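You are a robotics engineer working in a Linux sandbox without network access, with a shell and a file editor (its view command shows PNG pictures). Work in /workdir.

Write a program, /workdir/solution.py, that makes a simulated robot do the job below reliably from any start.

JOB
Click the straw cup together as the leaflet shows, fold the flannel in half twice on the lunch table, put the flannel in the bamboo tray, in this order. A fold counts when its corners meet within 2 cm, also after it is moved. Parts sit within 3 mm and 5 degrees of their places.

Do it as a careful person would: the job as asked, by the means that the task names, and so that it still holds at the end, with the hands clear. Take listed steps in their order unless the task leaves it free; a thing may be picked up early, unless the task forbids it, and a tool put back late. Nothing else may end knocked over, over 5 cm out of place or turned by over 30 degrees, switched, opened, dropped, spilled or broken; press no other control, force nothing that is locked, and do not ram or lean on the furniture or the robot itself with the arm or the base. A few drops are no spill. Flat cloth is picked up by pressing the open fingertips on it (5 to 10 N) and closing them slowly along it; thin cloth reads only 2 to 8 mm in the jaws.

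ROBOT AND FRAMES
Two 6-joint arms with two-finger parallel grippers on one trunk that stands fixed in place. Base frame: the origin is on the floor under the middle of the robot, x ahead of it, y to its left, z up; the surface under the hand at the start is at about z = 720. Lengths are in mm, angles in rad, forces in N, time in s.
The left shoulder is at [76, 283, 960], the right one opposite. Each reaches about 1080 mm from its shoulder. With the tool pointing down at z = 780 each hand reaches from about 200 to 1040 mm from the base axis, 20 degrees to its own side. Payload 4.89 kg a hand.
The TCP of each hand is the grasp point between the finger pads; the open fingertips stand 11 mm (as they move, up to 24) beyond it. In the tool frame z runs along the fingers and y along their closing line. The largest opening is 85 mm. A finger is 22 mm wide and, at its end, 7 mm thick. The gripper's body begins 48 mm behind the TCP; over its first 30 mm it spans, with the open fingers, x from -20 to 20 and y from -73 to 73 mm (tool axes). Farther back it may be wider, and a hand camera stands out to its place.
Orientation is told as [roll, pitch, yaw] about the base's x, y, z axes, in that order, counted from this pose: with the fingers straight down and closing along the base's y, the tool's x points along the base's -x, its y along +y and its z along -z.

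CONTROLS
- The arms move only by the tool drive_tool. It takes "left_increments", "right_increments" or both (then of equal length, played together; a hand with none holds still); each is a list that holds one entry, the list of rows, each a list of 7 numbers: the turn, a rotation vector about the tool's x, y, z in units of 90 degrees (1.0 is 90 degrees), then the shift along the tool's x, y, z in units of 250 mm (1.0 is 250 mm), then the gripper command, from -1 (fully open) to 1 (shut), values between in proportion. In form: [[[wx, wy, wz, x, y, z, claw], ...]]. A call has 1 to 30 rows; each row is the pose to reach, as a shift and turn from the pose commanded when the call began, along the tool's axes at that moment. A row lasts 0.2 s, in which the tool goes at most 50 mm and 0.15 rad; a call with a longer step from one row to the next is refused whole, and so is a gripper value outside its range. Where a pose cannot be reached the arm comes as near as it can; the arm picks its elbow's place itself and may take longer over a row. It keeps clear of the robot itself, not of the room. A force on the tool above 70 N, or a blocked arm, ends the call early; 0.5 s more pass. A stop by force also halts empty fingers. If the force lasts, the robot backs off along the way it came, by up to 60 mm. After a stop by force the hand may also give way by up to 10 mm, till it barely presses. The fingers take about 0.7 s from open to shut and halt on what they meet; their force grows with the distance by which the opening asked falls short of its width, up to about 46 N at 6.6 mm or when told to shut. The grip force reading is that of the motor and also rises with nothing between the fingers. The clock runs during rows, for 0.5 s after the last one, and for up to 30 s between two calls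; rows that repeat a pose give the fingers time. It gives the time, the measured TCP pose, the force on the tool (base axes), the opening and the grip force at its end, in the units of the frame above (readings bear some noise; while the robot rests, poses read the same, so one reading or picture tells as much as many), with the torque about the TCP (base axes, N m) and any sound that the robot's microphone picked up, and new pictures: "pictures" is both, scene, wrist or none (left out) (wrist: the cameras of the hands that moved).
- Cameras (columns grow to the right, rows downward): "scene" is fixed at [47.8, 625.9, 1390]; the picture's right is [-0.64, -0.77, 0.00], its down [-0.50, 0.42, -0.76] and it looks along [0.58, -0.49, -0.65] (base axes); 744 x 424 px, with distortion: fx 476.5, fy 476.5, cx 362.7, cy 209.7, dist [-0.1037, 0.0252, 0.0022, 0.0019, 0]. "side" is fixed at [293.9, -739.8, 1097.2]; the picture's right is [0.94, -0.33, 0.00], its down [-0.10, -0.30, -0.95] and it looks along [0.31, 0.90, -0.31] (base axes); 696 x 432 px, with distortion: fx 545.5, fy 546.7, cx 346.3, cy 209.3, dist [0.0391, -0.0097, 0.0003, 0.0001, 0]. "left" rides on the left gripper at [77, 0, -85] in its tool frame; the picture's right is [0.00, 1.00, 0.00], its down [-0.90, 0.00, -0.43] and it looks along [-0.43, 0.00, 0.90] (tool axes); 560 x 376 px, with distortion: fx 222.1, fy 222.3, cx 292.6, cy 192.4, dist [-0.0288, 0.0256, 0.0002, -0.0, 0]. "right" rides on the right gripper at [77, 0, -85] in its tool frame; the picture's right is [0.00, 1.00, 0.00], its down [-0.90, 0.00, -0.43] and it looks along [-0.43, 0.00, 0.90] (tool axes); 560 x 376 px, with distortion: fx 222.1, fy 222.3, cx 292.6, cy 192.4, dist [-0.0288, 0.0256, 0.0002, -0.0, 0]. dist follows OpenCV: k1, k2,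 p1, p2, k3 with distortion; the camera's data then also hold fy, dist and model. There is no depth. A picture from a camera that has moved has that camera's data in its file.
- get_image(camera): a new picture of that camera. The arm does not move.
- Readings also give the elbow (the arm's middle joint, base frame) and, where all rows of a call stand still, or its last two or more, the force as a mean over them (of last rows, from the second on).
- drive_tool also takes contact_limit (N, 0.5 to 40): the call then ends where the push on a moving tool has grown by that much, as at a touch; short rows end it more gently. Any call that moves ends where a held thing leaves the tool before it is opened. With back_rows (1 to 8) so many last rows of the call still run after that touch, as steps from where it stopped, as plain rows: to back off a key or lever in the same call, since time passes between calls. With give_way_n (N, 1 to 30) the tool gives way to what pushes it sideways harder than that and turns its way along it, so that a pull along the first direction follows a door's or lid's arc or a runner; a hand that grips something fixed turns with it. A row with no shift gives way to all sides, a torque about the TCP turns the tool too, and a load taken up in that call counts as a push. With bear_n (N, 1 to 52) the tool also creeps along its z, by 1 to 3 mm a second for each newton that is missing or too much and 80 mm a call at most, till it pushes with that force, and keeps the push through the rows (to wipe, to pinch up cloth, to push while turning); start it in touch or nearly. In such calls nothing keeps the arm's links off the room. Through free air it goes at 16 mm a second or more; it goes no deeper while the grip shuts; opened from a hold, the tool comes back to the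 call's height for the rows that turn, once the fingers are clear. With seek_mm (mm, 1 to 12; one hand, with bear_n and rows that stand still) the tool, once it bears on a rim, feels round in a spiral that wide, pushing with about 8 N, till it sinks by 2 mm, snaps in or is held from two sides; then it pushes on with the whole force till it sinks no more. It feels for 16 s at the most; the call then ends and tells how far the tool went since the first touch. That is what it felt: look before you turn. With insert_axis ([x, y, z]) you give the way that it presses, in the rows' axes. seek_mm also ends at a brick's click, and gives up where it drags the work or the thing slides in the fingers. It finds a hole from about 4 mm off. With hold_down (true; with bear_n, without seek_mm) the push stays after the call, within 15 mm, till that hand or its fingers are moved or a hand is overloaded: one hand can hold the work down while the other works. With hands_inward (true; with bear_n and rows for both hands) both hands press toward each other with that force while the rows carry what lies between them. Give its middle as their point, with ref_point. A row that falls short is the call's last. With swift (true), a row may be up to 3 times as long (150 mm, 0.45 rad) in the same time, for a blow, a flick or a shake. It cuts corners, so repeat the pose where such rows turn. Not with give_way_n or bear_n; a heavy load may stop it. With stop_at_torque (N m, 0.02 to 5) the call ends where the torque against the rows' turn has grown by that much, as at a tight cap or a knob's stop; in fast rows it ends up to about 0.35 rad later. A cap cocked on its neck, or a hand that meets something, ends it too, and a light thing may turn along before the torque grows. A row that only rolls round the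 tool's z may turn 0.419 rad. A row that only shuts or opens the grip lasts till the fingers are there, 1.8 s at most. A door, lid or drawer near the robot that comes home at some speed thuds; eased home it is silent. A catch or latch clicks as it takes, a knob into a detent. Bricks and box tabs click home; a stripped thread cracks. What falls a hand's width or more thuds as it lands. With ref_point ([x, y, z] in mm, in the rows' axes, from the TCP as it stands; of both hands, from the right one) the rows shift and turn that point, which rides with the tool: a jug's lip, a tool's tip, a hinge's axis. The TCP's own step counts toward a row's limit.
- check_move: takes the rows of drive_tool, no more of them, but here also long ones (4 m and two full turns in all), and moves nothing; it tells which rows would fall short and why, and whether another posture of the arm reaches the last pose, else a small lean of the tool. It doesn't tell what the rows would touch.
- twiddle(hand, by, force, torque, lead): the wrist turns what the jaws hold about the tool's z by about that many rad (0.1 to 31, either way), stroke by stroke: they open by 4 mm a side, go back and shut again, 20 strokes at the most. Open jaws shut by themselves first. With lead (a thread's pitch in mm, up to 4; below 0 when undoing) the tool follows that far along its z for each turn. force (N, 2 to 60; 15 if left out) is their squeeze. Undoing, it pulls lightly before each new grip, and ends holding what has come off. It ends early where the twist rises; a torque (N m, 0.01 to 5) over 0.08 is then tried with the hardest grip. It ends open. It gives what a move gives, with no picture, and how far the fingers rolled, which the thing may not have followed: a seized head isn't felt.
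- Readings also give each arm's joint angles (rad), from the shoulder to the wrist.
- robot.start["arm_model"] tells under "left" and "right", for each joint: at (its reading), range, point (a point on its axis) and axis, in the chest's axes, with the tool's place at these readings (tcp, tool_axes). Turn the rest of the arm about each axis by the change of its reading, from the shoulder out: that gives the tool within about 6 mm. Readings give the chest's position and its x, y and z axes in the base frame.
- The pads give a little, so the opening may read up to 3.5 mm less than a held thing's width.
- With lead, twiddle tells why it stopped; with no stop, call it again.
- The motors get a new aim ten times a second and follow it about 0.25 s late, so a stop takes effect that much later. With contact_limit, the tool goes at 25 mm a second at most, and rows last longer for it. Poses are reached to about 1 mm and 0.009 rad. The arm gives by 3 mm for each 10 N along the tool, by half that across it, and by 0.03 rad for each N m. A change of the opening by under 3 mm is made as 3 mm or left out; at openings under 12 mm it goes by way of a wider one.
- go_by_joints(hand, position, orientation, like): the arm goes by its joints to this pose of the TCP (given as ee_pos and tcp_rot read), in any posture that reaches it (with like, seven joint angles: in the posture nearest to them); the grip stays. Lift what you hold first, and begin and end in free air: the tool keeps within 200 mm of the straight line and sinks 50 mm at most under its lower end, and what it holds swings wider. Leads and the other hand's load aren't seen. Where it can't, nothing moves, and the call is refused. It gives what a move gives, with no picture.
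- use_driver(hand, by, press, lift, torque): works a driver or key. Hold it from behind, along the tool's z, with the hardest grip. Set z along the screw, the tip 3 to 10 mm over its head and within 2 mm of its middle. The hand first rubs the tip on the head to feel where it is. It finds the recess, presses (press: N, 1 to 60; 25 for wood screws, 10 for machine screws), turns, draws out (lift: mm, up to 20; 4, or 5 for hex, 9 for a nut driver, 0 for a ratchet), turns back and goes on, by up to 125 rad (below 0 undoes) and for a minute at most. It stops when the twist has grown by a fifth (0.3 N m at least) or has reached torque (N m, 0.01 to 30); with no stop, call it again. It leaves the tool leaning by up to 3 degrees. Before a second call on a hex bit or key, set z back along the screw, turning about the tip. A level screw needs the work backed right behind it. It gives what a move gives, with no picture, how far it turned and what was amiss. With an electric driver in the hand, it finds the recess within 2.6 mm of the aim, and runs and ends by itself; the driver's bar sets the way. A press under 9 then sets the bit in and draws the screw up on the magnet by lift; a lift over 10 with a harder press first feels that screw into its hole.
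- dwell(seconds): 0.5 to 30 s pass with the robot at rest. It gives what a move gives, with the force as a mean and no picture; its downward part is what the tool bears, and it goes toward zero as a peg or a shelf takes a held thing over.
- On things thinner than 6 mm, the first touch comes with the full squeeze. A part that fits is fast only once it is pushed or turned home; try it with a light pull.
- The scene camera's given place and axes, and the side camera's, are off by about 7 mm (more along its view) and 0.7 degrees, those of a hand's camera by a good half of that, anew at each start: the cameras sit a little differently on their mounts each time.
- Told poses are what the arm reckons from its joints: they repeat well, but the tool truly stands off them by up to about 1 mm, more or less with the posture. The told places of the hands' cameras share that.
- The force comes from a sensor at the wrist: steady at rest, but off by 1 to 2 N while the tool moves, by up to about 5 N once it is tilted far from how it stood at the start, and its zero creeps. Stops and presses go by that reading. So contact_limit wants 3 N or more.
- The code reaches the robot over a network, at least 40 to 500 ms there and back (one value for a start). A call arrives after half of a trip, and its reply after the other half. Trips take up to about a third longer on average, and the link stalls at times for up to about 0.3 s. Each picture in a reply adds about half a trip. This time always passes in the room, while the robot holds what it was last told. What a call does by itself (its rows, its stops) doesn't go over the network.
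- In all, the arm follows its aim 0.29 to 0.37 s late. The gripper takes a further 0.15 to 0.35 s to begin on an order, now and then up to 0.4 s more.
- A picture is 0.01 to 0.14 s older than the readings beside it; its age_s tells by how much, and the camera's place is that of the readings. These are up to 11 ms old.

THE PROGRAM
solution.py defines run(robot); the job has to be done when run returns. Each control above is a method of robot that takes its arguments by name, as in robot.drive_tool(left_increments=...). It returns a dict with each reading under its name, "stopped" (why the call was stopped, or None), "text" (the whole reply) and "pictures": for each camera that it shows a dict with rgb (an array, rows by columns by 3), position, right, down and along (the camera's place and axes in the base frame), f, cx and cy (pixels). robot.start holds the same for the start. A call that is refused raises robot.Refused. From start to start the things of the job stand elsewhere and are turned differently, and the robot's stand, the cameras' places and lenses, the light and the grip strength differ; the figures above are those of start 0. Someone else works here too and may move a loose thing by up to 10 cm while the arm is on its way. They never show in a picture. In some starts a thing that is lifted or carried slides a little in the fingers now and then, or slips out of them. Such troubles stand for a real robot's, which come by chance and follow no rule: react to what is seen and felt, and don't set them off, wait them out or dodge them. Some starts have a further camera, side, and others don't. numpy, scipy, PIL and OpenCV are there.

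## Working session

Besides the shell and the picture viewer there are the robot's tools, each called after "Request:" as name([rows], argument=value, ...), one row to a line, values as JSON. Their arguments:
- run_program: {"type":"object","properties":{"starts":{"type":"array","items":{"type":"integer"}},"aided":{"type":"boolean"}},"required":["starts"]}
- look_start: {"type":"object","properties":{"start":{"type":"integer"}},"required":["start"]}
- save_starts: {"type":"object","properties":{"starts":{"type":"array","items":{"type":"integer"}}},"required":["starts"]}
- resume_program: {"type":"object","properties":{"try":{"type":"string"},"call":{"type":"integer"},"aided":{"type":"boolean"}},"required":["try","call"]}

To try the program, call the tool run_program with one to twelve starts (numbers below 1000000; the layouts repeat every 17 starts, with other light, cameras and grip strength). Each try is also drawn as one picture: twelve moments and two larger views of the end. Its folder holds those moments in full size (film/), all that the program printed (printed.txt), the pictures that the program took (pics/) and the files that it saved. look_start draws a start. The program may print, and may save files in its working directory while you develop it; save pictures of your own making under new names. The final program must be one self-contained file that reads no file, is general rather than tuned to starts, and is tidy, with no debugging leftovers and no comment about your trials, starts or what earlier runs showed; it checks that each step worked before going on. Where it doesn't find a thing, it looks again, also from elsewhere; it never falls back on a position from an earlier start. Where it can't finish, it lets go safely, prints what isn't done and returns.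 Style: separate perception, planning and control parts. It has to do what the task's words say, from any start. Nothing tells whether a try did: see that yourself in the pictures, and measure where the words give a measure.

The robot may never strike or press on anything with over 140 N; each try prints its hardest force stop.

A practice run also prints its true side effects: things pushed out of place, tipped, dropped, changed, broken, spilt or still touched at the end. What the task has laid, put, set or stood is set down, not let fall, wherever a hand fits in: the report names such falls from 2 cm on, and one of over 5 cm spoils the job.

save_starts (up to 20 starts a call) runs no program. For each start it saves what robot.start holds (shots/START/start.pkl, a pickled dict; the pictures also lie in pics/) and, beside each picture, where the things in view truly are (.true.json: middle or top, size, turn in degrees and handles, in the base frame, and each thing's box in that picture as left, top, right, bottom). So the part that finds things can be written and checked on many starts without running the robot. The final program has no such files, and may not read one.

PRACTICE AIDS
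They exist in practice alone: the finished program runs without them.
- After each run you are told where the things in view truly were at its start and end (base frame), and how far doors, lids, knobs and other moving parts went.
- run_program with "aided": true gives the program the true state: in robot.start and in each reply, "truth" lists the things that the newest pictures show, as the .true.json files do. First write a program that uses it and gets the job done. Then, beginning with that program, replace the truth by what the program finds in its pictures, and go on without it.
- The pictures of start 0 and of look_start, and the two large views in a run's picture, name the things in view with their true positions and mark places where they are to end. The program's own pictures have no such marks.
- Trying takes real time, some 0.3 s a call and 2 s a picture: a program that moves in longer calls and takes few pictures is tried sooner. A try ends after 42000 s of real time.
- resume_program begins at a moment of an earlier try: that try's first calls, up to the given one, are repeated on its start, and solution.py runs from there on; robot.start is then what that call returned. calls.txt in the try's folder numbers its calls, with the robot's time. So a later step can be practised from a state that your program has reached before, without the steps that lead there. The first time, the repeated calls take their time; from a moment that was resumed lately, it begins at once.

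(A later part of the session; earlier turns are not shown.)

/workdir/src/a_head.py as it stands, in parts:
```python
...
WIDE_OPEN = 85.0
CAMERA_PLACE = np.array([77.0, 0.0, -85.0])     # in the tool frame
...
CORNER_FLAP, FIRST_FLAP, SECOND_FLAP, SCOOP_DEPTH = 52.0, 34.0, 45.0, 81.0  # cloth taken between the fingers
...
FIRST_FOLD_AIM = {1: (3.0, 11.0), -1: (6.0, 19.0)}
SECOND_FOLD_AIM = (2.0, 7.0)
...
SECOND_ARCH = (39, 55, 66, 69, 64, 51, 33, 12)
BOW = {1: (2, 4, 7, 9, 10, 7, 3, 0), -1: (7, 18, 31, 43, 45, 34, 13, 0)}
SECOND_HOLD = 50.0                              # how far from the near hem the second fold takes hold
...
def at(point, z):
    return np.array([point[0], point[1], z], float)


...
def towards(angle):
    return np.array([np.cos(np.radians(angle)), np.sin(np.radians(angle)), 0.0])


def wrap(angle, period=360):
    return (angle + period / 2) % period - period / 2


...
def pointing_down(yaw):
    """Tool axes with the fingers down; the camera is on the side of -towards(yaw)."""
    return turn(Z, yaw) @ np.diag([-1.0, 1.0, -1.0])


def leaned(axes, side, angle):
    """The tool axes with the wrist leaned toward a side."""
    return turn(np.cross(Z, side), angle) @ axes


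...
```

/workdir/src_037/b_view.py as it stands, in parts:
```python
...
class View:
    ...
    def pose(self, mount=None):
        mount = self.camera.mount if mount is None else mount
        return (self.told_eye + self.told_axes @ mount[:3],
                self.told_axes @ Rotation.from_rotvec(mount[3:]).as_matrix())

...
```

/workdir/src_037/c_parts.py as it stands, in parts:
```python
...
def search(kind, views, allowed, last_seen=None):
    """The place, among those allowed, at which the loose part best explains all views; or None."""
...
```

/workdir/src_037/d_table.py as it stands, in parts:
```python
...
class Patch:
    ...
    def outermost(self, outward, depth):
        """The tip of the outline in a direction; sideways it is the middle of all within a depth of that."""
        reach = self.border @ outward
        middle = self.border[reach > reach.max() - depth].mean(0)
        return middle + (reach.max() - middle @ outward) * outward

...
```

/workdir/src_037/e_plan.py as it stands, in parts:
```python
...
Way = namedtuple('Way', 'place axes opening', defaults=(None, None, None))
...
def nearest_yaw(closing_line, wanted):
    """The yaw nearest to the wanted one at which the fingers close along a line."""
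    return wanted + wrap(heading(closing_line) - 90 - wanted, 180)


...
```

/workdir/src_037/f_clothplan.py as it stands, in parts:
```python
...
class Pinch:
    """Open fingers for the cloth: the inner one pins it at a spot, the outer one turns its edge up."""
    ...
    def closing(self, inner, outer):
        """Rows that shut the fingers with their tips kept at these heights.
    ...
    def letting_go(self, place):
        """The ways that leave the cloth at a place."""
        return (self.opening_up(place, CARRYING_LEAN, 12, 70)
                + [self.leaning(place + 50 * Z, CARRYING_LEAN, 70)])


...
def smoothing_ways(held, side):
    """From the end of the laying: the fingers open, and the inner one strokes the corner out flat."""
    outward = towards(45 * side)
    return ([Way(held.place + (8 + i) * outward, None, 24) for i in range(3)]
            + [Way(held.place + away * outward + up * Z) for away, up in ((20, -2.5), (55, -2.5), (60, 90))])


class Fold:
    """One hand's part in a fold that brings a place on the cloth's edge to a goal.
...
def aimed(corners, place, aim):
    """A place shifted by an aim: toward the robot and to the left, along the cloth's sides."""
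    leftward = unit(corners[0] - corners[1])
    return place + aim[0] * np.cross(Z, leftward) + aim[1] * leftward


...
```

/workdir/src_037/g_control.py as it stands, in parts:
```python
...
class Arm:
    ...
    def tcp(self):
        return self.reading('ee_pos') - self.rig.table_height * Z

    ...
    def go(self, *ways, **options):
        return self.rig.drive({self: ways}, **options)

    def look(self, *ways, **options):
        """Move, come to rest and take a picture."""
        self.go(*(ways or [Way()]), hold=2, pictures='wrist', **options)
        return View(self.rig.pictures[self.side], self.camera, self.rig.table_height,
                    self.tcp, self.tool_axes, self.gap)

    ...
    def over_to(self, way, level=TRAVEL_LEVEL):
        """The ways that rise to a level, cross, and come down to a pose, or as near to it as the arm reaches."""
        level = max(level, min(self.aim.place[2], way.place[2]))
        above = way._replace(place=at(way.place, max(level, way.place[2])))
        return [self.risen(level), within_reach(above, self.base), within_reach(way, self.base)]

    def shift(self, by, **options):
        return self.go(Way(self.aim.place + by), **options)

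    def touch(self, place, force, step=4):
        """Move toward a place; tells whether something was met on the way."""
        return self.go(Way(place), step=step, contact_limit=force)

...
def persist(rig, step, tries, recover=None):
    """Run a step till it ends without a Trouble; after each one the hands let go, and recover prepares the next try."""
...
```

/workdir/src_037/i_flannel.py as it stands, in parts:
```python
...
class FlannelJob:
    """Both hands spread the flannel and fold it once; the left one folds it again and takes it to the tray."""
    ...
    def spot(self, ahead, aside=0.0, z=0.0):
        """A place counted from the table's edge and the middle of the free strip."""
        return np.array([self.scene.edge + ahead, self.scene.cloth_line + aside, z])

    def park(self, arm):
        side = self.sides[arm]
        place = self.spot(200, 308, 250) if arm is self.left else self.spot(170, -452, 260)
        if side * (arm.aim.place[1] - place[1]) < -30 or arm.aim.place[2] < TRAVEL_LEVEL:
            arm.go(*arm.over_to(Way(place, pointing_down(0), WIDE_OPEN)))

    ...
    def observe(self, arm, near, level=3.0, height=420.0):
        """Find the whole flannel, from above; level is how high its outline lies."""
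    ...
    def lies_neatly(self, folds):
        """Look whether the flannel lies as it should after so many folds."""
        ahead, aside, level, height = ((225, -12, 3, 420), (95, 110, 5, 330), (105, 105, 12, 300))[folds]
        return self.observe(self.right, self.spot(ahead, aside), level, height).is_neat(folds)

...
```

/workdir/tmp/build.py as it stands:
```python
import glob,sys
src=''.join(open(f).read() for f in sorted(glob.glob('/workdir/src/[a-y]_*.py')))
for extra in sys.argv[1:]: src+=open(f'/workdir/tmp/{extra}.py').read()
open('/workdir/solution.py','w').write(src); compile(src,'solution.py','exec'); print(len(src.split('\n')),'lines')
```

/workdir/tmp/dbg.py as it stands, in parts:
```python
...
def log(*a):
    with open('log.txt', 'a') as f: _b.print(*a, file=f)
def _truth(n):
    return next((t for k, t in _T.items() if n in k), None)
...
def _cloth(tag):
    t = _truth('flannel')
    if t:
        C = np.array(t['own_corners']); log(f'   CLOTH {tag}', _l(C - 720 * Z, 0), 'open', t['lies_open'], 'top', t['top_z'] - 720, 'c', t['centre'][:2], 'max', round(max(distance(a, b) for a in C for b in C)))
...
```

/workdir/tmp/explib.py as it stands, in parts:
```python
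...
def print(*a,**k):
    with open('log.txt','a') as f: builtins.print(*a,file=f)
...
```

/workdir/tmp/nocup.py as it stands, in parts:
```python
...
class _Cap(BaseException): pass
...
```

```bash
cd /workdir; grep -n "def camera_on" -A14 src/e_plan.py; grep -n "def within_reach" -A14 src/e_plan.py
cat > tmp/undo.py <<'E'

def second_fold(strip):
    corners = [strip.outermost(towards(strip.heading + side * 135), 6) for side in (1, -1)]
    left, right = (aimed(corners, corner, (-SECOND_HOLD, 0)) for corner in corners)
    return Fold(right, aimed(corners, left, SECOND_FOLD_AIM), SECOND_FLAP, _SLANT, 8, _SLANT, np.outer(SECOND_ARCH, Z))
def _side_views(s):
    arm = s.left; s.park(s.right)
    az = s.facing + wrap(s.patch.heading + 45 - s.facing, 90); tip = at(s.patch.outermost(towards(az), 16) - 8 * towards(az), 12)
    first = True
    for el, da, dist in ((80, 0, 150), (55, 0, 130), (30, 0, 125), (30, -35, 125), (30, 35, 125)):
        out = towards(az + da); eye = tip + dist * (np.cos(np.radians(el)) * out + np.sin(np.radians(el)) * Z)
        axes = leaned(pointing_down(az + da + 180), out, 69 - el); way = Way(eye - axes @ CAMERA_PLACE, axes, WIDE_OPEN)
        arm.look(*(arm.over_to(way, 130) if first else [way]), lenient=True, step=25); first = False
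        log('SIDEVIEW', el, da); _cloth('side')
    arm.go(Way(at(arm.aim.place, 150), pointing_down(0)), lenient=True)
    return az
def _peel(s, az):
    arm = s.left; out = towards(az); h = _H
    for _ in range(4):
        C = np.array(_truth('flannel')['own_corners']); T = at(C[np.argmax(C[:, 2])], 0)
        p = Pinch(T - 34 * out, out, nearest_yaw(out, 0), 54, thickness=4)
        arm.go(*arm.over_to(p.pose(45, 50, p.opening)._replace(opening=p.opening), 100))
        start = p.pose(36, 44, p.opening); arm.go(start, step=10); arm.touch(start.place - 35 * Z, 3.5, step=3)
        inner = 36 + arm.tcp[2] - start.place[2]; arm.go(Way(), pictures='wrist'); _cloth('pinned')
        arm.go(*p.closing(inner - 1.5, h - 1.5), hold=1, lenient=True); arm.shift(25 * Z, step=10, pictures='wrist', lenient=True)
        log('PEEL', h, round(inner, 1), arm.gap); _cloth('peeled')
        if .6 < arm.gap < 4.6: return p
        h += 4 if arm.gap > .6 else -3
        arm.go(*p.letting_go(at(p.spot, inner + 8)), step=20, pictures='wrist')
    return None
def _undo(s, az):
    arm = s.left; p = _peel(s, az)
    if not p: raise _Cap()
    yaw = _YAW
    arm.go(Way(s.spot(110, 60, 230), pointing_down(arm.yaw)), Way(s.spot(60, -40, 440), pointing_down(yaw)), step=30, hold=3, pictures='both', lenient=True)
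    _cloth('hanging'); log('GAP', arm.gap)
    arm.go(*[Way(s.spot(a, b, z)) for a, b, z in ((20, -125, 430), (20, -125, 380), (75, -70, 270), (160, 10, 150), (250, 85, 60), (300, 120, 40))], step=28, lenient=True)
    arm.go(*smoothing_ways(arm.aim, 1), step=20, lenient=True)
    s.observe(s.right, s.spot(200, 0)); log('UNDONE')
def _put2(s):
    az = _side_views(s); _undo(s, az)
    for _ in range(3):
        with suppress(Trouble): persist(s.rig, s.lay_out, 1)
        if s.lies_neatly(0): break
FlannelJob.put_in_tray = _put2
E
cat > tmp/var.py <<'E'

_CAP = 700
_ORDER = [0, 1, 2, 3, 5, 6, 11, 12, 13, 14, 15, 16]
def _variant(k):
    i = _ORDER.index(k) if k in _ORDER else 0
    V = dict(SECOND_HOLD=30, SECOND_FLAP=52, _SLANT=0, SECOND_FOLD_AIM=(2, 8), FIRST_FOLD_AIM={1: (3, 12), -1: (4, 17)})
    if i % 2:
        V = dict(SECOND_HOLD=0, SECOND_FLAP=58, _SLANT=-45, SECOND_FOLD_AIM=(6, 6), FIRST_FOLD_AIM={1: (3, 12), -1: (-10, 3)}, BOW={1: BOW[1], -1: (4, 10, 17, 24, 25, 19, 7, 0)})
    V.update(_H=(13, 17, 21)[i % 3], _YAW=(-45, 135)[i // 2 % 2])
    globals().update(V); log('VAR', k, 'AB'[i % 2], V['_H'], V['_YAW'])
E
python3 tmp/build.py dbg nocup var quick peek undo
```

```text
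109:def camera_on(place, height, base):
110-    """The pose that shows a place clear of the fingers, from as nearly above as the arm reaches."""
111-    eye = at(base + unit(at(place, 0) - base) * min(distance(place, base), 750), height)
112-    ray = at(place, 0) - eye
113-    axes = turn(np.cross(-Z, ray), angle_between(-Z, ray)) @ leaned(pointing_down(0), X, 8)
114-    return Way(eye - axes @ CAMERA_PLACE, axes, WIDE_OPEN)
115-
116-
117-def clearance(scene, obstacles, place, axes, gap):
118-    """Room around the hand; room above the table or the board counts fourfold."""
119-    boxes = hand_boxes(gap)
120-    local = (obstacles - place) @ axes
121-    local = local[((local > boxes[:, 0].min(0) - 15) & (local < boxes[:, 1].max(0) + 15)).all(1)]
122-    outside = np.maximum(boxes[:, None, 0] - local, local - boxes[:, None, 1])
123-    around = np.linalg.norm(outside.clip(0), axis=2) + outside.max(2).clip(max=0)
101:def within_reach(way, base):
102-    return way._replace(place=way.place + overreach(way, base) * unit(base - at(way.place, 0)))
103-
104-
105-def camera_above(place, height, yaw):
106-    return Way(at(place, height) - pointing_down(yaw) @ CAMERA_PLACE, pointing_down(yaw), WIDE_OPEN)
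107-
108-
109-def camera_on(place, height, base):
110-    """The pose that shows a place clear of the fingers, from as nearly above as the arm reaches."""
111-    eye = at(base + unit(at(place, 0) - base) * min(distance(place, base), 750), height)
112-    ray = at(place, 0) - eye
113-    axes = turn(np.cross(-Z, ray), angle_between(-Z, ray)) @ leaned(pointing_down(0), X, 8)
114-    return Way(eye - axes @ CAMERA_PLACE, axes, WIDE_OPEN)
115-
2223 lines
```

Request:
run_program(starts=[323,324,325,326,328,329,334,335,336,337,338,339], aided=true)

```text
start 323: the program ran to its end; ended at 634 s after 195 calls; force stops 0; side effects: none; picture: runs/039_start323/film.png
truly, at the start (base frame, mm): two-handled cup holder middle [649.0, -45.0, 756.0], turned -11.0 degrees; white cup liner middle [646.0, -169.0, 773.0], turned -93.0 degrees; purple name band middle [639.0, -264.0, 735.0], turned -93.0 degrees; blue straw middle [644.0, -342.0, 790.0], turned -93.0 degrees; yellow cup lid middle [556.0, -168.0, 742.0], turned -93.0 degrees; pink mouthpiece middle [548.0, -252.0, 743.0], turned -93.0 degrees; green straw cover middle [549.0, -322.0, 762.0], turned -93.0 degrees; flannel middle [595.0, 195.0, 738.0], its own corners [[499.0, 207.0, 723.0], [582.0, 133.0, 723.0], [771.0, 226.0, 723.0], [561.0, 301.0, 725.0]], 38% lying open; lunch table top [750.0, 100.0, 720.0], turned 180.0 degrees; cloth tray top [519.0, 421.0, 725.0], turned -70.0 degrees; cup parts board middle [598.0, -245.0, 742.0], turned -93.0 degrees; bamboo tray middle [519.0, 421.0, 729.0], turned -70.0 degrees
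truly, at the end (base frame, mm): two-handled cup holder middle [447.0, -422.0, 756.0], turned -90.0 degrees; white cup liner middle [646.0, -169.0, 773.0], turned -93.0 degrees; purple name band middle [639.0, -264.0, 735.0], turned -93.0 degrees; blue straw middle [644.0, -342.0, 790.0], turned -93.0 degrees; yellow cup lid middle [556.0, -168.0, 742.0], turned -93.0 degrees; pink mouthpiece middle [548.0, -252.0, 743.0], turned -93.0 degrees; green straw cover middle [549.0, -322.0, 762.0], turned -93.0 degrees; flannel middle [588.0, 10.0, 729.0], its own corners [[450.0, 131.0, 723.0], [744.0, 90.0, 723.0], [714.0, 55.0, 723.0], [477.0, -9.0, 739.0]], 61% lying open; lunch table top [750.0, 100.0, 720.0], turned 180.0 degrees; cloth tray top [519.0, 421.0, 725.0], turned -70.0 degrees; bamboo tray middle [519.0, 421.0, 729.0], turned -70.0 degrees; straw cup leaflet middle [914.0, 163.0, 853.0], turned -75.0 degrees; cup parts board middle [598.0, -245.0, 742.0], turned -93.0 degrees

start 324: the program ran to its end; ended at 475 s after 150 calls; force stops 0; side effects: none; picture: runs/039_start324/film.png
truly, at the start (base frame, mm): two-handled cup holder middle [673.0, -20.0, 756.0], turned 111.0 degrees; white cup liner middle [690.0, -167.0, 773.0], turned -90.0 degrees; purple name band middle [687.0, -263.0, 735.0], turned -90.0 degrees; blue straw middle [695.0, -340.0, 790.0], turned -90.0 degrees; yellow cup lid middle [600.0, -170.0, 742.0], turned -90.0 degrees; pink mouthpiece middle [595.0, -255.0, 743.0], turned -90.0 degrees; green straw cover middle [600.0, -325.0, 762.0], turned -90.0 degrees; flannel middle [645.0, 195.0, 738.0], its own corners [[549.0, 207.0, 723.0], [632.0, 133.0, 723.0], [821.0, 226.0, 723.0], [611.0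, 301.0, 725.0]], 38% lying open; lunch table top [800.0, 100.0, 720.0], turned 180.0 degrees; cloth tray top [665.0, 436.0, 725.0], turned -86.0 degrees; cup parts board middle [645.0, -245.0, 742.0], turned -90.0 degrees; bamboo tray middle [665.0, 436.0, 729.0], turned -86.0 degrees
truly, at the end (base frame, mm): two-handled cup holder middle [497.0, -420.0, 756.0], turned 90.0 degrees; white cup liner middle [690.0, -167.0, 773.0], turned -90.0 degrees; purple name band middle [687.0, -263.0, 735.0], turned -90.0 degrees; blue straw middle [695.0, -340.0, 790.0], turned -90.0 degrees; yellow cup lid middle [600.0, -170.0, 742.0], turned -90.0 degrees; pink mouthpiece middle [595.0, -255.0, 743.0], turned -90.0 degrees; green straw cover middle [600.0, -325.0, 762.0], turned -90.0 degrees; flannel middle [580.0, 68.0, 723.0], its own corners [[433.0, 215.0, 723.0], [435.0, -82.0, 723.0], [728.0, -76.0, 726.0], [727.0, 213.0, 728.0]], 100% lying open; lunch table top [800.0, 100.0, 720.0], turned 180.0 degrees; cloth tray top [665.0, 436.0, 725.0], turned -86.0 degrees; bamboo tray middle [665.0, 436.0, 729.0], turned -86.0 degrees; straw cup leaflet middle [968.0, 19.0, 853.0], turned -102.0 degrees

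start 325: the program ran to its end; ended at 705 s after 218 calls; force stops 0; side effects: face cloth is still touched; picture: runs/039_start325/film.png
truly, at the start (base frame, mm): two-handled cup holder middle [623.0, -55.0, 756.0], turned -2.0 degrees; white cup liner middle [590.0, -217.0, 773.0], turned -90.0 degrees; purple name band middle [587.0, -313.0, 735.0], turned -90.0 degrees; blue straw middle [595.0, -390.0, 790.0], turned -90.0 degrees; yellow cup lid middle [500.0, -220.0, 742.0], turned -90.0 degrees; pink mouthpiece middle [495.0, -305.0, 743.0], turned -90.0 degrees; green straw cover middle [500.0, -375.0, 762.0], turned -90.0 degrees; flannel middle [545.0, 143.0, 740.0], its own corners [[450.0, 157.0, 723.0], [532.0, 83.0, 723.0], [719.0, 176.0, 723.0], [507.0, 241.0, 757.0]], 35% lying open; lunch table top [700.0, 50.0, 720.0], turned 180.0 degrees; cloth tray top [563.0, 322.0, 725.0], turned -93.0 degrees; cup parts board middle [545.0, -295.0, 742.0], turned -90.0 degrees; bamboo tray middle [563.0, 322.0, 729.0], turned -93.0 degrees; straw cup leaflet middle [868.0, 147.0, 853.0], turned -104.0 degrees
truly, at the end (base frame, mm): two-handled cup holder middle [396.0, -471.0, 756.0], turned -90.0 degrees; white cup liner middle [590.0, -217.0, 773.0], turned -90.0 degrees; purple name band middle [587.0, -313.0, 735.0], turned -90.0 degrees; blue straw middle [595.0, -390.0, 790.0], turned -90.0 degrees; yellow cup lid middle [500.0, -220.0, 742.0], turned -90.0 degrees; pink mouthpiece middle [495.0, -305.0, 743.0], turned -90.0 degrees; green straw cover middle [500.0, -375.0, 762.0], turned -90.0 degrees; flannel middle [503.0, 29.0, 726.0], its own corners [[365.0, 103.0, 729.0], [635.0, 80.0, 749.0], [606.0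, -75.0, 736.0], [357.0, -105.0, 723.0]], 76% lying open; lunch table top [700.0, 50.0, 720.0], turned 180.0 degrees; cloth tray top [563.0, 322.0, 725.0], turned -93.0 degrees; bamboo tray middle [563.0, 322.0, 729.0], turned -93.0 degrees; cup parts board middle [545.0, -295.0, 742.0], turned -90.0 degrees; straw cup leaflet middle [868.0, 147.0, 853.0], turned -104.0 degrees

start 326: the program ran to its end; ended at 413 s after 132 calls; force stops 0; side effects: none; picture: runs/039_start326/film.png
truly, at the start (base frame, mm): two-handled cup holder middle [764.0, -62.0, 756.0], turned -139.0 degrees; white cup liner middle [761.0, -222.0, 773.0], turned -95.0 degrees; purple name band middle [750.0, -317.0, 735.0], turned -95.0 degrees; blue straw middle [752.0, -395.0, 790.0], turned -95.0 degrees; yellow cup lid middle [671.0, -218.0, 742.0], turned -95.0 degrees; pink mouthpiece middle [659.0, -302.0, 743.0], turned -95.0 degrees; green straw cover middle [658.0, -372.0, 762.0], turned -95.0 degrees; flannel middle [695.0, 145.0, 738.0], its own corners [[599.0, 157.0, 723.0], [682.0, 83.0, 723.0], [871.0, 176.0, 723.0], [661.0, 251.0, 725.0]], 38% lying open; lunch table top [850.0, 50.0, 720.0], turned 180.0 degrees; cloth tray top [612.0, 354.0, 725.0], turned -65.0 degrees; bamboo tray middle [612.0, 354.0, 729.0], turned -65.0 degrees; cup parts board middle [710.0, -296.0, 742.0], turned -95.0 degrees
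truly, at the end (base frame, mm): two-handled cup holder middle [547.0, -480.0, 756.0], turned -90.0 degrees; white cup liner middle [761.0, -222.0, 773.0], turned -95.0 degrees; purple name band middle [750.0, -317.0, 735.0], turned -95.0 degrees; blue straw middle [752.0, -395.0, 790.0], turned -95.0 degrees; yellow cup lid middle [671.0, -218.0, 742.0], turned -95.0 degrees; pink mouthpiece middle [659.0, -302.0, 743.0], turned -95.0 degrees; green straw cover middle [658.0, -372.0, 762.0], turned -95.0 degrees; flannel middle [580.0, 109.0, 732.0], its own corners [[516.0, 186.0, 723.0], [535.0, 175.0, 751.0], [519.0, 178.0, 735.0], [517.0, 184.0, 729.0]], 26% lying open; lunch table top [850.0, 50.0, 720.0], turned 180.0 degrees; cloth tray top [612.0, 354.0, 725.0], turned -65.0 degrees; bamboo tray middle [612.0, 354.0, 729.0], turned -65.0 degrees; cup parts board middle [710.0, -296.0, 742.0], turned -95.0 degrees

start 328: the program ran to its end; ended at 640 s after 193 calls; force stops 0; side effects: none; picture: runs/039_start328/film.png
truly, at the start (base frame, mm): two-handled cup holder middle [703.0, -32.0, 756.0], turned 85.0 degrees; white cup liner middle [746.0, -168.0, 773.0], turned -94.0 degrees; purple name band middle [736.0, -263.0, 735.0], turned -94.0 degrees; blue straw middle [739.0, -341.0, 790.0], turned -94.0 degrees; yellow cup lid middle [656.0, -165.0, 742.0], turned -94.0 degrees; pink mouthpiece middle [645.0, -249.0, 743.0], turned -94.0 degrees; green straw cover middle [645.0, -319.0, 762.0], turned -94.0 degrees; flannel middle [696.0, 194.0, 739.0], its own corners [[600.0, 207.0, 723.0], [682.0, 133.0, 723.0], [871.0, 224.0, 723.0], [663.0, 288.0, 757.0]], 36% lying open; lunch table top [850.0, 100.0, 720.0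], turned 180.0 degrees; cloth tray top [705.0, 381.0, 725.0], turned -86.0 degrees; cup parts board middle [696.0, -243.0, 742.0], turned -94.0 degrees; bamboo tray middle [705.0, 381.0, 729.0], turned -86.0 degrees
truly, at the end (base frame, mm): two-handled cup holder middle [549.0, -429.0, 756.0], turned 91.0 degrees; white cup liner middle [735.0, -117.0, 773.0], turned -94.0 degrees; purple name band middle [725.0, -213.0, 735.0], turned -94.0 degrees; blue straw middle [726.0, -284.0, 790.0], turned -93.0 degrees; yellow cup lid middle [641.0, -115.0, 742.0], turned -97.0 degrees; pink mouthpiece middle [633.0, -197.0, 743.0], turned -94.0 degrees; green straw cover middle [633.0, -267.0, 762.0], turned -94.0 degrees; flannel middle [656.0, 68.0, 724.0], its own corners [[524.0, -78.0, 723.0], [512.0, 219.0, 723.0], [807.0, 195.0, 723.0], [802.0, -62.0, 728.0]], 93% lying open; lunch table top [850.0, 100.0, 720.0], turned 180.0 degrees; cloth tray top [705.0, 381.0, 725.0], turned -86.0 degrees; bamboo tray middle [705.0, 381.0, 729.0], turned -86.0 degrees; straw cup leaflet middle [1005.0, 68.0, 853.0], turned -102.0 degrees; cup parts board middle [683.0, -186.0, 742.0], turned -94.0 degrees

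start 329: the program ran to its end; ended at 424 s after 135 calls; force stops 0; side effects: none; picture: runs/039_start329/film.png
truly, at the start (base frame, mm): two-handled cup holder middle [713.0, -18.0, 756.0], turned 83.0 degrees; white cup liner middle [745.0, -168.0, 773.0], turned -84.0 degrees; purple name band middle [751.0, -263.0, 735.0], turned -84.0 degrees; blue straw middle [767.0, -339.0, 790.0], turned -84.0 degrees; yellow cup lid middle [656.0, -179.0, 742.0], turned -84.0 degrees; pink mouthpiece middle [577.0, -191.0, 728.0], turned -60.0 degrees; green straw cover middle [671.0, -334.0, 762.0], turned -84.0 degrees; flannel middle [695.0, 195.0, 738.0], its own corners [[599.0, 207.0, 723.0], [682.0, 133.0, 723.0], [871.0, 226.0, 723.0], [665.0, 300.0, 724.0]], 37% lying open; lunch table top [850.0, 100.0, 720.0], turned 180.0 degrees; cloth tray top [651.0, 406.0, 725.0], turned -83.0 degrees; cup parts board middle [708.0, -250.0, 742.0], turned -84.0 degrees; bamboo tray middle [651.0, 406.0, 729.0], turned -83.0 degrees
truly, at the end (base frame, mm): two-handled cup holder middle [547.0, -435.0, 756.0], turned 90.0 degrees; white cup liner middle [745.0, -168.0, 773.0], turned -84.0 degrees; purple name band middle [751.0, -263.0, 735.0], turned -84.0 degrees; blue straw middle [767.0, -339.0, 790.0], turned -84.0 degrees; yellow cup lid middle [656.0, -179.0, 742.0], turned -84.0 degrees; pink mouthpiece middle [577.0, -191.0, 728.0], turned -60.0 degrees; green straw cover middle [671.0, -334.0, 762.0], turned -84.0 degrees; flannel middle [681.0, 14.0, 723.0], its own corners [[533.0, 162.0, 723.0], [829.0, 146.0, 731.0], [825.0, -124.0, 724.0], [535.0, -128.0, 723.0]], 98% lying open; lunch table top [850.0, 100.0, 720.0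], turned 180.0 degrees; cloth tray top [651.0, 406.0, 725.0], turned -83.0 degrees; bamboo tray middle [651.0, 406.0, 729.0], turned -83.0 degrees; straw cup leaflet middle [1029.0, 120.0, 853.0], turned -104.0 degrees; cup parts board middle [708.0, -250.0, 742.0], turned -84.0 degrees

start 334: the program ran to its end; ended at 540 s after 176 calls; force stops 0; side effects: none; picture: runs/039_start334/film.png
truly, at the start (base frame, mm): two-handled cup holder middle [714.0, -121.0, 756.0], turned 93.0 degrees; white cup liner middle [740.0, -267.0, 773.0], turned -90.0 degrees; purple name band middle [737.0, -363.0, 735.0], turned -90.0 degrees; blue straw middle [745.0, -440.0, 790.0], turned -90.0 degrees; yellow cup lid middle [650.0, -270.0, 742.0], turned -90.0 degrees; pink mouthpiece middle [645.0, -355.0, 743.0], turned -90.0 degrees; green straw cover middle [650.0, -425.0, 762.0], turned -90.0 degrees; flannel middle [695.0, 95.0, 738.0], its own corners [[599.0, 107.0, 723.0], [682.0, 33.0, 723.0], [871.0, 126.0, 723.0], [661.0, 201.0, 725.0]], 38% lying open; lunch table top [850.0, 0.0, 720.0], turned 180.0 degrees; cloth tray top [718.0, 350.0, 725.0], turned -112.0 degrees; cup parts board middle [695.0, -345.0, 742.0], turned -90.0 degrees; bamboo tray middle [718.0, 350.0, 729.0], turned -112.0 degrees
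truly, at the end (base frame, mm): two-handled cup holder middle [547.0, -517.0, 756.0], turned 90.0 degrees; white cup liner middle [747.0, -252.0, 773.0], turned -95.0 degrees; purple name band middle [736.0, -347.0, 735.0], turned -95.0 degrees; blue straw middle [738.0, -425.0, 790.0], turned -95.0 degrees; yellow cup lid middle [657.0, -248.0, 742.0], turned -95.0 degrees; pink mouthpiece middle [645.0, -332.0, 743.0], turned -95.0 degrees; green straw cover middle [645.0, -402.0, 762.0], turned -95.0 degrees; flannel middle [675.0, -67.0, 723.0], its own corners [[835.0, -200.0, 723.0], [548.0, -214.0, 723.0], [510.0, 59.0, 723.0], [800.0, 79.0, 732.0]], 95% lying open; lunch table top [850.0, 0.0, 720.0], turned 180.0 degrees; cloth tray top [718.0, 350.0, 725.0], turned -112.0 degrees; bamboo tray middle [718.0, 350.0, 729.0], turned -112.0 degrees; straw cup leaflet middle [1015.0, -1.0, 853.0], turned -80.0 degrees; cup parts board middle [696.0, -326.0, 742.0], turned -95.0 degrees

start 335: the program ran to its end; ended at 453 s after 147 calls; force stops 0; side effects: face cloth on the floor; picture: runs/039_start335/film.png
truly, at the start (base frame, mm): two-handled cup holder middle [682.0, 9.0, 756.0], turned -168.0 degrees; white cup liner middle [690.0, -117.0, 773.0], turned -90.0 degrees; purple name band middle [687.0, -213.0, 735.0], turned -90.0 degrees; blue straw middle [695.0, -290.0, 790.0], turned -90.0 degrees; yellow cup lid middle [600.0, -120.0, 742.0], turned -90.0 degrees; pink mouthpiece middle [595.0, -205.0, 743.0], turned -90.0 degrees; green straw cover middle [600.0, -275.0, 762.0], turned -90.0 degrees; flannel middle [645.0, 245.0, 740.0], its own corners [[550.0, 258.0, 723.0], [632.0, 183.0, 723.0], [820.0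, 278.0, 723.0], [613.0, 352.0, 741.0]], 37% lying open; lunch table top [800.0, 150.0, 720.0], turned 180.0 degrees; cloth tray top [576.0, 444.0, 725.0], turned -111.0 degrees; cup parts board middle [645.0, -195.0, 742.0], turned -90.0 degrees; bamboo tray middle [576.0, 444.0, 729.0], turned -111.0 degrees
truly, at the end (base frame, mm): two-handled cup holder middle [497.0, -363.0, 756.0], turned -90.0 degrees; white cup liner middle [690.0, -117.0, 773.0], turned -90.0 degrees; purple name band middle [687.0, -213.0, 735.0], turned -90.0 degrees; blue straw middle [695.0, -290.0, 790.0], turned -90.0 degrees; yellow cup lid middle [600.0, -120.0, 742.0], turned -90.0 degrees; pink mouthpiece middle [595.0, -205.0, 743.0], turned -90.0 degrees; green straw cover middle [600.0, -275.0, 762.0], turned -90.0 degrees; flannel middle [367.0, 45.0, 12.0], its own corners [[307.0, -79.0, 3.0], [407.0, -86.0, 3.0], [532.0, 111.0, 3.0], [360.0, 12.0, 29.0]], 51% lying open; lunch table top [800.0, 150.0, 720.0], turned 180.0 degrees; cloth tray top [576.0, 444.0, 725.0], turned -111.0 degrees; bamboo tray middle [576.0, 444.0, 729.0], turned -111.0 degrees; straw cup leaflet middle [982.0, 232.0, 853.0], turned -81.0 degrees; cup parts board middle [645.0, -195.0, 742.0], turned -90.0 degrees

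start 336: the program ran to its end; ended at 547 s after 169 calls; force stops 0; side effects: none; picture: runs/039_start336/film.png
truly, at the start (base frame, mm): two-handled cup holder middle [603.0, -72.0, 756.0], turned 84.0 degrees; white cup liner middle [640.0, -217.0, 773.0], turned -90.0 degrees; purple name band middle [637.0, -313.0, 735.0], turned -90.0 degrees; blue straw middle [645.0, -390.0, 790.0], turned -90.0 degrees; yellow cup lid middle [550.0, -220.0, 742.0], turned -90.0 degrees; pink mouthpiece middle [545.0, -305.0, 743.0], turned -90.0 degrees; green straw cover middle [550.0, -375.0, 762.0], turned -90.0 degrees; flannel middle [595.0, 145.0, 738.0], its own corners [[499.0, 157.0, 723.0], [582.0, 83.0, 723.0], [771.0, 176.0, 723.0], [561.0, 251.0, 725.0]], 38% lying open; lunch table top [750.0, 50.0, 720.0], turned 180.0 degrees; cloth tray top [535.0, 386.0, 725.0], turned -96.0 degrees; cup parts board middle [595.0, -295.0, 742.0], turned -90.0 degrees; bamboo tray middle [535.0, 386.0, 729.0], turned -96.0 degrees; straw cup leaflet middle [922.0, -15.0, 853.0], turned -89.0 degrees
truly, at the end (base frame, mm): two-handled cup holder middle [446.0, -470.0, 756.0], turned 90.0 degrees; white cup liner middle [640.0, -217.0, 773.0], turned -90.0 degrees; purple name band middle [637.0, -313.0, 735.0], turned -90.0 degrees; blue straw middle [645.0, -390.0, 790.0], turned -90.0 degrees; yellow cup lid middle [550.0, -220.0, 742.0], turned -90.0 degrees; pink mouthpiece middle [545.0, -305.0, 743.0], turned -90.0 degrees; green straw cover middle [550.0, -375.0, 762.0], turned -90.0 degrees; flannel middle [563.0, 26.0, 723.0], its own corners [[414.0, 174.0, 724.0], [705.0, 166.0, 723.0], [707.0, -114.0, 736.0], [422.0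, -124.0, 723.0]], 100% lying open; lunch table top [750.0, 50.0, 720.0], turned 180.0 degrees; cloth tray top [535.0, 386.0, 725.0], turned -96.0 degrees; bamboo tray middle [535.0, 386.0, 729.0], turned -96.0 degrees; straw cup leaflet middle [922.0, -15.0, 853.0], turned -89.0 degrees; cup parts board middle [595.0, -295.0, 742.0], turned -90.0 degrees

start 337: the program ran to its end; ended at 703 s after 217 calls; force stops 0; side effects: none; picture: runs/039_start337/film.png
truly, at the start (base frame, mm): two-handled cup holder middle [623.0, -136.0, 756.0], turned 17.0 degrees; white cup liner middle [640.0, -267.0, 773.0], turned -90.0 degrees; purple name band middle [637.0, -363.0, 735.0], turned -90.0 degrees; blue straw middle [645.0, -440.0, 790.0], turned -90.0 degrees; yellow cup lid middle [550.0, -270.0, 742.0], turned -90.0 degrees; pink mouthpiece middle [699.0, -269.0, 728.0], turned -23.0 degrees; green straw cover middle [550.0, -425.0, 762.0], turned -90.0 degrees; flannel middle [596.0, 94.0, 739.0], its own corners [[500.0, 107.0, 723.0], [582.0, 33.0, 723.0], [770.0, 128.0, 723.0], [566.0, 200.0, 724.0]], 36% lying open; lunch table top [750.0, 0.0, 720.0], turned -180.0 degrees; cloth tray top [584.0, 307.0, 725.0], turned -105.0 degrees; cup parts board middle [595.0, -345.0, 742.0], turned -90.0 degrees; bamboo tray middle [584.0, 307.0, 729.0], turned -105.0 degrees; straw cup leaflet middle [914.0, 86.0, 853.0], turned -83.0 degrees
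truly, at the end (base frame, mm): two-handled cup holder middle [447.0, -553.0, 756.0], turned 90.0 degrees; white cup liner middle [640.0, -267.0, 773.0], turned -90.0 degrees; purple name band middle [637.0, -363.0, 735.0], turned -90.0 degrees; blue straw middle [645.0, -440.0, 790.0], turned -90.0 degrees; yellow cup lid middle [550.0, -270.0, 742.0], turned -90.0 degrees; pink mouthpiece middle [699.0, -269.0, 728.0], turned -23.0 degrees; green straw cover middle [550.0, -425.0, 762.0], turned -90.0 degrees; flannel middle [557.0, -57.0, 723.0], its own corners [[409.0, -203.0, 723.0], [416.0, 91.0, 723.0], [706.0, 90.0, 723.0], [698.0, -200.0, 742.0]], 100% lying open; lunch table top [750.0, 0.0, 720.0], turned -180.0 degrees; cloth tray top [584.0, 307.0, 725.0], turned -105.0 degrees; straw cup leaflet middle [914.0, 86.0, 853.0], turned -83.0 degrees; cup parts board middle [595.0, -345.0, 742.0], turned -90.0 degrees; bamboo tray middle [584.0, 307.0, 729.0], turned -105.0 degrees

start 338: the program ran to its end; ended at 341 s after 107 calls; force stops 0; side effects: face cloth on the floor; picture: runs/039_start338/film.png
truly, at the start (base frame, mm): two-handled cup holder middle [709.0, -54.0, 756.0], turned 176.0 degrees; white cup liner middle [690.0, -167.0, 773.0], turned -90.0 degrees; purple name band middle [687.0, -263.0, 735.0], turned -90.0 degrees; blue straw middle [695.0, -340.0, 790.0], turned -90.0 degrees; yellow cup lid middle [600.0, -170.0, 742.0], turned -90.0 degrees; pink mouthpiece middle [595.0, -255.0, 743.0], turned -90.0 degrees; green straw cover middle [600.0, -325.0, 762.0], turned -90.0 degrees; flannel middle [645.0, 195.0, 739.0], its own corners [[550.0, 207.0, 723.0], [632.0, 133.0, 723.0], [819.0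, 223.0, 723.0], [607.0, 297.0, 740.0]], 36% lying open; lunch table top [800.0, 100.0, 720.0], turned 180.0 degrees; cloth tray top [599.0, 415.0, 725.0], turned -111.0 degrees; cup parts board middle [645.0, -245.0, 742.0], turned -90.0 degrees; bamboo tray middle [599.0, 415.0, 729.0], turned -111.0 degrees; straw cup leaflet middle [974.0, 219.0, 853.0], turned -77.0 degrees
truly, at the end (base frame, mm): two-handled cup holder middle [497.0, -423.0, 756.0], turned 90.0 degrees; white cup liner middle [690.0, -167.0, 773.0], turned -90.0 degrees; purple name band middle [687.0, -263.0, 735.0], turned -90.0 degrees; blue straw middle [695.0, -340.0, 790.0], turned -90.0 degrees; yellow cup lid middle [600.0, -170.0, 742.0], turned -90.0 degrees; pink mouthpiece middle [595.0, -255.0, 743.0], turned -90.0 degrees; green straw cover middle [600.0, -325.0, 762.0], turned -90.0 degrees; flannel middle [319.0, -12.0, 20.0], its own corners [[294.0, -149.0, 3.0], [252.0, 5.0, 3.0], [433.0, -13.0, 3.0], [300.0, -39.0, 48.0]], 29% lying open; lunch table top [800.0, 100.0, 720.0], turned 180.0 degrees; cloth tray top [599.0, 415.0, 725.0], turned -111.0 degrees; bamboo tray middle [599.0, 415.0, 729.0], turned -111.0 degrees; cup parts board middle [645.0, -245.0, 742.0], turned -90.0 degrees; straw cup leaflet middle [974.0, 219.0, 853.0], turned -77.0 degrees
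Not done: put the flannel in the tray (the flannel is not to be seen as a whole).

start 339: the program ran to its end; ended at 627 s after 210 calls; force stops 0; side effects: none; picture: runs/039_start339/film.png
truly, at the start (base frame, mm): two-handled cup holder middle [776.0, -101.0, 756.0], turned -129.0 degrees; white cup liner middle [755.0, -272.0, 773.0], turned -96.0 degrees; purple name band middle [742.0, -367.0, 735.0], turned -96.0 degrees; blue straw middle [742.0, -445.0, 790.0], turned -96.0 degrees; yellow cup lid middle [665.0, -265.0, 742.0], turned -96.0 degrees; pink mouthpiece middle [651.0, -349.0, 743.0], turned -96.0 degrees; green straw cover middle [649.0, -419.0, 762.0], turned -96.0 degrees; flannel middle [695.0, 95.0, 738.0], its own corners [[599.0, 107.0, 723.0], [682.0, 33.0, 723.0], [871.0, 126.0, 723.0], [661.0, 201.0, 725.0]], 38% lying open; lunch table top [850.0, 0.0, 720.0], turned 180.0 degrees; cloth tray top [654.0, 338.0, 725.0], turned -57.0 degrees; bamboo tray middle [654.0, 338.0, 729.0], turned -57.0 degrees; cup parts board middle [702.0, -345.0, 742.0], turned -96.0 degrees
truly, at the end (base frame, mm): two-handled cup holder middle [547.0, -521.0, 756.0], turned -90.0 degrees; white cup liner middle [761.0, -279.0, 773.0], turned -98.0 degrees; purple name band middle [742.0, -367.0, 735.0], turned -96.0 degrees; blue straw middle [742.0, -445.0, 790.0], turned -96.0 degrees; yellow cup lid middle [665.0, -265.0, 742.0], turned -96.0 degrees; pink mouthpiece middle [651.0, -349.0, 743.0], turned -96.0 degrees; green straw cover middle [649.0, -419.0, 762.0], turned -96.0 degrees; flannel middle [724.0, -81.0, 731.0], its own corners [[818.0, -204.0, 734.0], [811.0, -187.0, 723.0], [734.0, -3.0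, 723.0], [800.0, 78.0, 725.0]], 51% lying open; lunch table top [850.0, 0.0, 720.0], turned 180.0 degrees; cloth tray top [654.0, 338.0, 725.0], turned -57.0 degrees; bamboo tray middle [654.0, 338.0, 729.0], turned -57.0 degrees; straw cup leaflet middle [1013.0, -73.0, 853.0], turned -95.0 degrees; cup parts board middle [702.0, -345.0, 742.0], turned -96.0 degrees
```

```bash
cd /workdir; cat > tmp/un.py <<'E'
import sys,glob,re,numpy as np
for d in sorted(glob.glob(f'/workdir/runs/{sys.argv[1]}_start*')):
    L=open(d+'/log.txt').read().split('\n'); on=False; out=[]
    for l in L:
        if l.startswith('VAR'): out.append(l)
        if l.startswith('SIDEVIEW'): on=True
        if not on: continue
        if l.startswith(('PEEL','GAP','UNDONE','!!')): out.append(l)
        if l.startswith('>> lay_out'): out.append('\n     lay')
        if l.startswith('>> slide'): out.append('slide')
        if l.startswith('<< lies'): out.append(l[-5:])
        if l.startswith('   CLOTH seen'): out.append('('+re.search(r'open ([\d.]+)',l)[1]+')')
    print(d[-3:],*out)
E
python3 tmp/un.py 039; python3 tmp/fs2.py 039 2>&1| awk '/^039/{print; n=0} /fold_/{if(n<2)print substr($0,1,150); n++}'
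```

```text
323 VAR 0 A 13 -45 PEEL 13 15.0 4.4 GAP 4.4 (0.36) UNDONE 
     lay (0.36) slide (0.37) (0.43) False 
     lay (0.43) slide (0.44) (0.41) False 
     lay (0.41) slide (0.41) (0.61) False
324 VAR 1 B 17 -45 PEEL 17 15.1 6.7 PEEL 21 14.9 4.5 GAP 2.4 (0.65) UNDONE 
     lay (0.65) slide (0.61) slide (0.62) (1.0)  True
325 VAR 2 A 21 135 PEEL 21 14.7 3.1 GAP 2.7 (0.32) UNDONE 
     lay (0.32) slide (0.36) !! lay_out: the flannel is not between the fingers (0.21) False 
     lay (0.21) slide (0.21) slide (0.22) (0.37) False 
     lay (0.37) slide (0.44) slide (0.46) slide (0.46) !! CAP
326 VAR 3 B 13 135 PEEL 13 15.0 5.6 PEEL 17 15.5 5.6 PEEL 21 15.2 5.6 PEEL 25 15.7 4.8
328 VAR 5 A 17 -45 PEEL 17 15.4 4.9 PEEL 21 15.5 6.1 PEEL 25 15.4 4.6 PEEL 29 14.7 3.0 GAP 3.0 (0.71) UNDONE 
     lay (0.71) (0.59) False 
     lay (0.59) slide (0.64) slide (0.6) (0.93)  True
329 VAR 6 B 21 -45 PEEL 21 14.5 2.8 GAP 2.8 (0.65) UNDONE 
     lay (0.65) slide (0.61) (0.98)  True
334 VAR 11 A 13 135 PEEL 13 16.0 4.4 GAP 4.4 (0.31) UNDONE 
     lay (0.31) slide (0.31) (0.57) False 
     lay (0.57) slide (0.65) (0.95)  True
335 VAR 12 B 17 135 PEEL 17 15.3 5.9 PEEL 21 15.2 5.2 PEEL 25 15.4 4.9 PEEL 29 14.4 2.8 GAP 2.8 (0.51) UNDONE 
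     lay (0.51) slide !! slide: the left hand does not reach !! corners_to_lift: the left hand does not reach !! lay_out: the left hand does not reach (0.51) False 
     lay (0.51) slide !! slide: the left hand does not reach !! corners_to_lift: the left hand does not reach !! lay_out: the left hand does not reach (0.51) False 
     lay (0.51) slide !! slide: the left hand does not reach !! corners_to_lift: the left hand does not reach !! lay_out: the left hand does not reach (0.51) False
336 VAR 13 A 21 -45 PEEL 21 15.4 3.2 GAP 3.2 (0.78) UNDONE 
     lay (0.78) slide (0.74) (0.92) False 
     lay (0.92) slide (0.92) slide (0.92) (1.0)  True
337 VAR 14 B 13 -45 PEEL 13 15.0 5.6 PEEL 17 13.9 4.5 GAP 4.5 (0.63) UNDONE 
     lay (0.63) slide (0.57) (0.39) False 
     lay (0.39) slide (0.4) slide (0.42) slide (0.43) (0.93) False 
     lay (0.93) !! CAP
338 VAR 15 A 17 135 PEEL 17 15.4 4.5 GAP 3.9 !! observe: the flannel is not to be seen as a whole
339 VAR 16 B 21 135 PEEL 21 14.2 7.8 PEEL 25 14.9 3.7 GAP 2.8 (0.33) UNDONE 
     lay (0.33) slide (0.33) (0.52) False 
     lay (0.52) slide (0.52) (0.58) False 
     lay (0.58) slide (0.58) (0.51) False
039_start323 0A13-45 
   fold_o: f5/-0 f5/-0 g2.8 z16,17 g1,8 s1,31 t24 [291,141,297,143]r61 
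   fold_a: f8/-0 g7.2 MAX 3 [[3,0],[2,1],[1,-2]] z[3,9,14,33] t40 [142,152,138,141]r6 MAX 159 [[-25,-12],[10,141],[14,142]] z[3,3,6,15] t45 [137,296,1
039_start324 1B17-45 
   fold_o: f4/-0 f4/-1 g2.9 z13,14 g1,-10 s0,13 t28 [282,143,297,141]r5 
   fold_a: f7/-1 g8.3 MAX 19 [[2,0],[-5,18],[-10,0]] z[3,9,10,32] t39 [158,140,130,144]r9 MAX 392 [[-247,-6],[-1,141],[129,-120]] z[3,-22,5,11] t32 [6
039_start325 2A21135 
   fold_o: f4/-1 f5/-0 g3.6 z25,15 g-6,3 s-4,32 t38 [296,145,299,145]r8 
   fold_a: f7/-1 g7.1 MAX 13 [[-3,0],[4,-12],[0,-3]] z[3,17,16,33] t42 [139,155,139,145]r6 MAX 186 [[-117,9],[-51,-5],[30,-104]] z[3,-40,17,4] t48 [21
039_start326 3B13135 
   fold_o: SLIDE (1.0 y30 t10 [297,294,297,290]r8) f5/0 f6/0 g2.4 z17,12 g-1,-4 s-3,12 t19 [290,139,295,145]r6 
   fold_a: f8/0 g7.6 MAX 26 [[-1,-2],[2,-7],[-24,-9]] z[3,10,15,24] t39 [143,129,152,158]r13
039_start328 5A17-45 
   fold_o: SLIDE (1.0 y70 t11 [295,282,292,294]r7) f4/-0 f4/-1 g3.4 z23,14 g-2,0 s5,34 t29 [297,138,288,139]r10 
   fold_a: f7/-0 g7.2 MAX 12 [[2,8],[-6,0],[-1,6]] z[3,14,15,30] t35 [141,145,145,151]r8 MAX 412 [[-105,-229],[-165,11],[-31,176]] z[3,1,4,3] t35 [170
039_start329 6B21-45 
   fold_o: f4/-1 f5/-1 g4.0 z13,17 g-8,-5 s7,8 t18 [298,141,289,143]r13 
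   fold_a: f7/-0 g7.5 MAX 25 [[-5,4],[5,23],[-17,12]] z[3,5,3,34] t42 [157,134,133,152]r13 MAX 398 [[-122,-200],[-116,32],[84,141]] z[3,-18,3,7] t41 [
039_start334 11A13135 
   fold_o: SLIDE (1.0 y-30 t10 [297,300,297,287]r9) f5/-0 f5/-0 g2.4 z14,13 g2,4 s-4,24 t30 [288,144,299,143]r7 
   fold_a: f7/-0 g7.2 MAX 10 [[4,-2],[6,8],[4,1]] z[3,8,12,31] t38 [153,146,149,143]r7 MAX 159 [[-52,50],[-89,46],[-149,-57]] z[3,8,24,40] t57 [233,14
```

```bash
cd /workdir; mkdir -p keep; for d in runs/039_*; do mkdir -p keep/$(basename $d); cp $d/log.txt keep/$(basename $d)/; cp -r $d/pics keep/$(basename $d)/; done; sed -i "s/L=open(d+'\/log.txt').read().split('\\\\n')/L=open(d+'\/log.txt').read().split('SIDEVIEW')[0].split('\\\\n')/" tmp/fs2.py; head -4 tmp/fs2.py; python3 tmp/fs2.py 039 | grep -v spread; python3 tmp/packs.py 039
```

```text
import sys,glob,re,numpy as np
for d in sorted(glob.glob(f'/workdir/runs/{sys.argv[1]}_start*')):
    L=open(d+'/log.txt').read().split('SIDEVIEW')[0].split('\n'); out=[]; stage=None; prev=''; var=''
    for l in L:
039_start323 0A13-45 
   fold_o: f5/-0 f5/-0 g2.8 z16,17 g1,8 s1,31 t24 [291,141,297,143]r61 
   fold_a: f8/-0 g7.2 MAX 3 [[3,0],[2,1],[1,-2]] z[3,9,14,33] t40 [142,152,138,141]r6
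039_start324 1B17-45 
   fold_o: f4/-0 f4/-1 g2.9 z13,14 g1,-10 s0,13 t28 [282,143,297,141]r5 
   fold_a: f7/-1 g8.3 MAX 19 [[2,0],[-5,18],[-10,0]] z[3,9,10,32] t39 [158,140,130,144]r9
039_start325 2A21135 
   fold_o: f4/-1 f5/-0 g3.6 z25,15 g-6,3 s-4,32 t38 [296,145,299,145]r8 
   fold_a: f7/-1 g7.1 MAX 13 [[-3,0],[4,-12],[0,-3]] z[3,17,16,33] t42 [139,155,139,145]r6
039_start326 3B13135 
   fold_o: SLIDE (1.0 y30 t10 [297,294,297,290]r8) f5/0 f6/0 g2.4 z17,12 g-1,-4 s-3,12 t19 [290,139,295,145]r6 
   fold_a: f8/0 g7.6 MAX 26 [[-1,-2],[2,-7],[-24,-9]] z[3,10,15,24] t39 [143,129,152,158]r13
039_start328 5A17-45 
   fold_o: SLIDE (1.0 y70 t11 [295,282,292,294]r7) f4/-0 f4/-1 g3.4 z23,14 g-2,0 s5,34 t29 [297,138,288,139]r10 
   fold_a: f7/-0 g7.2 MAX 12 [[2,8],[-6,0],[-1,6]] z[3,14,15,30] t35 [141,145,145,151]r8
039_start329 6B21-45 
   fold_o: f4/-1 f5/-1 g4.0 z13,17 g-8,-5 s7,8 t18 [298,141,289,143]r13 
   fold_a: f7/-0 g7.5 MAX 25 [[-5,4],[5,23],[-17,12]] z[3,5,3,34] t42 [157,134,133,152]r13
039_start334 11A13135 
   fold_o: SLIDE (1.0 y-30 t10 [297,300,297,287]r9) f5/-0 f5/-0 g2.4 z14,13 g2,4 s-4,24 t30 [288,144,299,143]r7 
   fold_a: f7/-0 g7.2 MAX 10 [[4,-2],[6,8],[4,1]] z[3,8,12,31] t38 [153,146,149,143]r7
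039_start335 12B17135 
   fold_o: f5/-0 f5/-0 g3.8 z22,21 g-3,-13 s-1,14 t22 [302,149,299,144]r9 
   fold_a: f8/-0 g7.3 MAX 21 [[1,2],[-10,10],[-18,-8]] z[3,15,14,38] t44 [157,153,140,150]r10
039_start336 13A21-45 
   fold_o: f5/-0 f5/-0 g2.4 z14,13 g3,6 s-4,30 t27 [289,144,303,146]r7 
   fold_a: f8/-0 g6.4 MAX 12 [[3,-2],[3,4],[6,-8]] z[3,8,13,23] t38 [156,147,145,147]r11
039_start337 14B13-45 
   fold_o: f5/-0 f5/-0 g4.0 z16,15 g-2,-11 s-6,40 t34 [296,150,296,141]r7 
   fold_a: f8/-1 g6.7 MAX 35 [[-1,-6],[-8,-34],[-17,-5]] z[3,14,15,19] t52 [140,162,149,130]r34
039_start338 15A17135 
   fold_o: f4/-1 f5/-0 g3.6 z15,23 g5,-1 s-4,34 t40 [302,149,304,147]r8 
   fold_a: f7/-0 g7.3 MAX 16 [[4,-3],[8,-13],[9,-13]] z[3,9,15,32] t35 [151,156,142,148]r9
039_start339 16B21135 
   fold_o: SLIDE (1.0 y-32 t13 [304,289,301,304]r7) f4/-0 f5/0 g2.8 z17,11 g-4,-10 s9,16 t18 [310,148,295,146]r9 
   fold_a: f7/-1 g7.8 MAX 18 [[-3,9],[-7,3],[-16,-2]] z[3,8,15,35] t44 [153,155,144,142]r19
```

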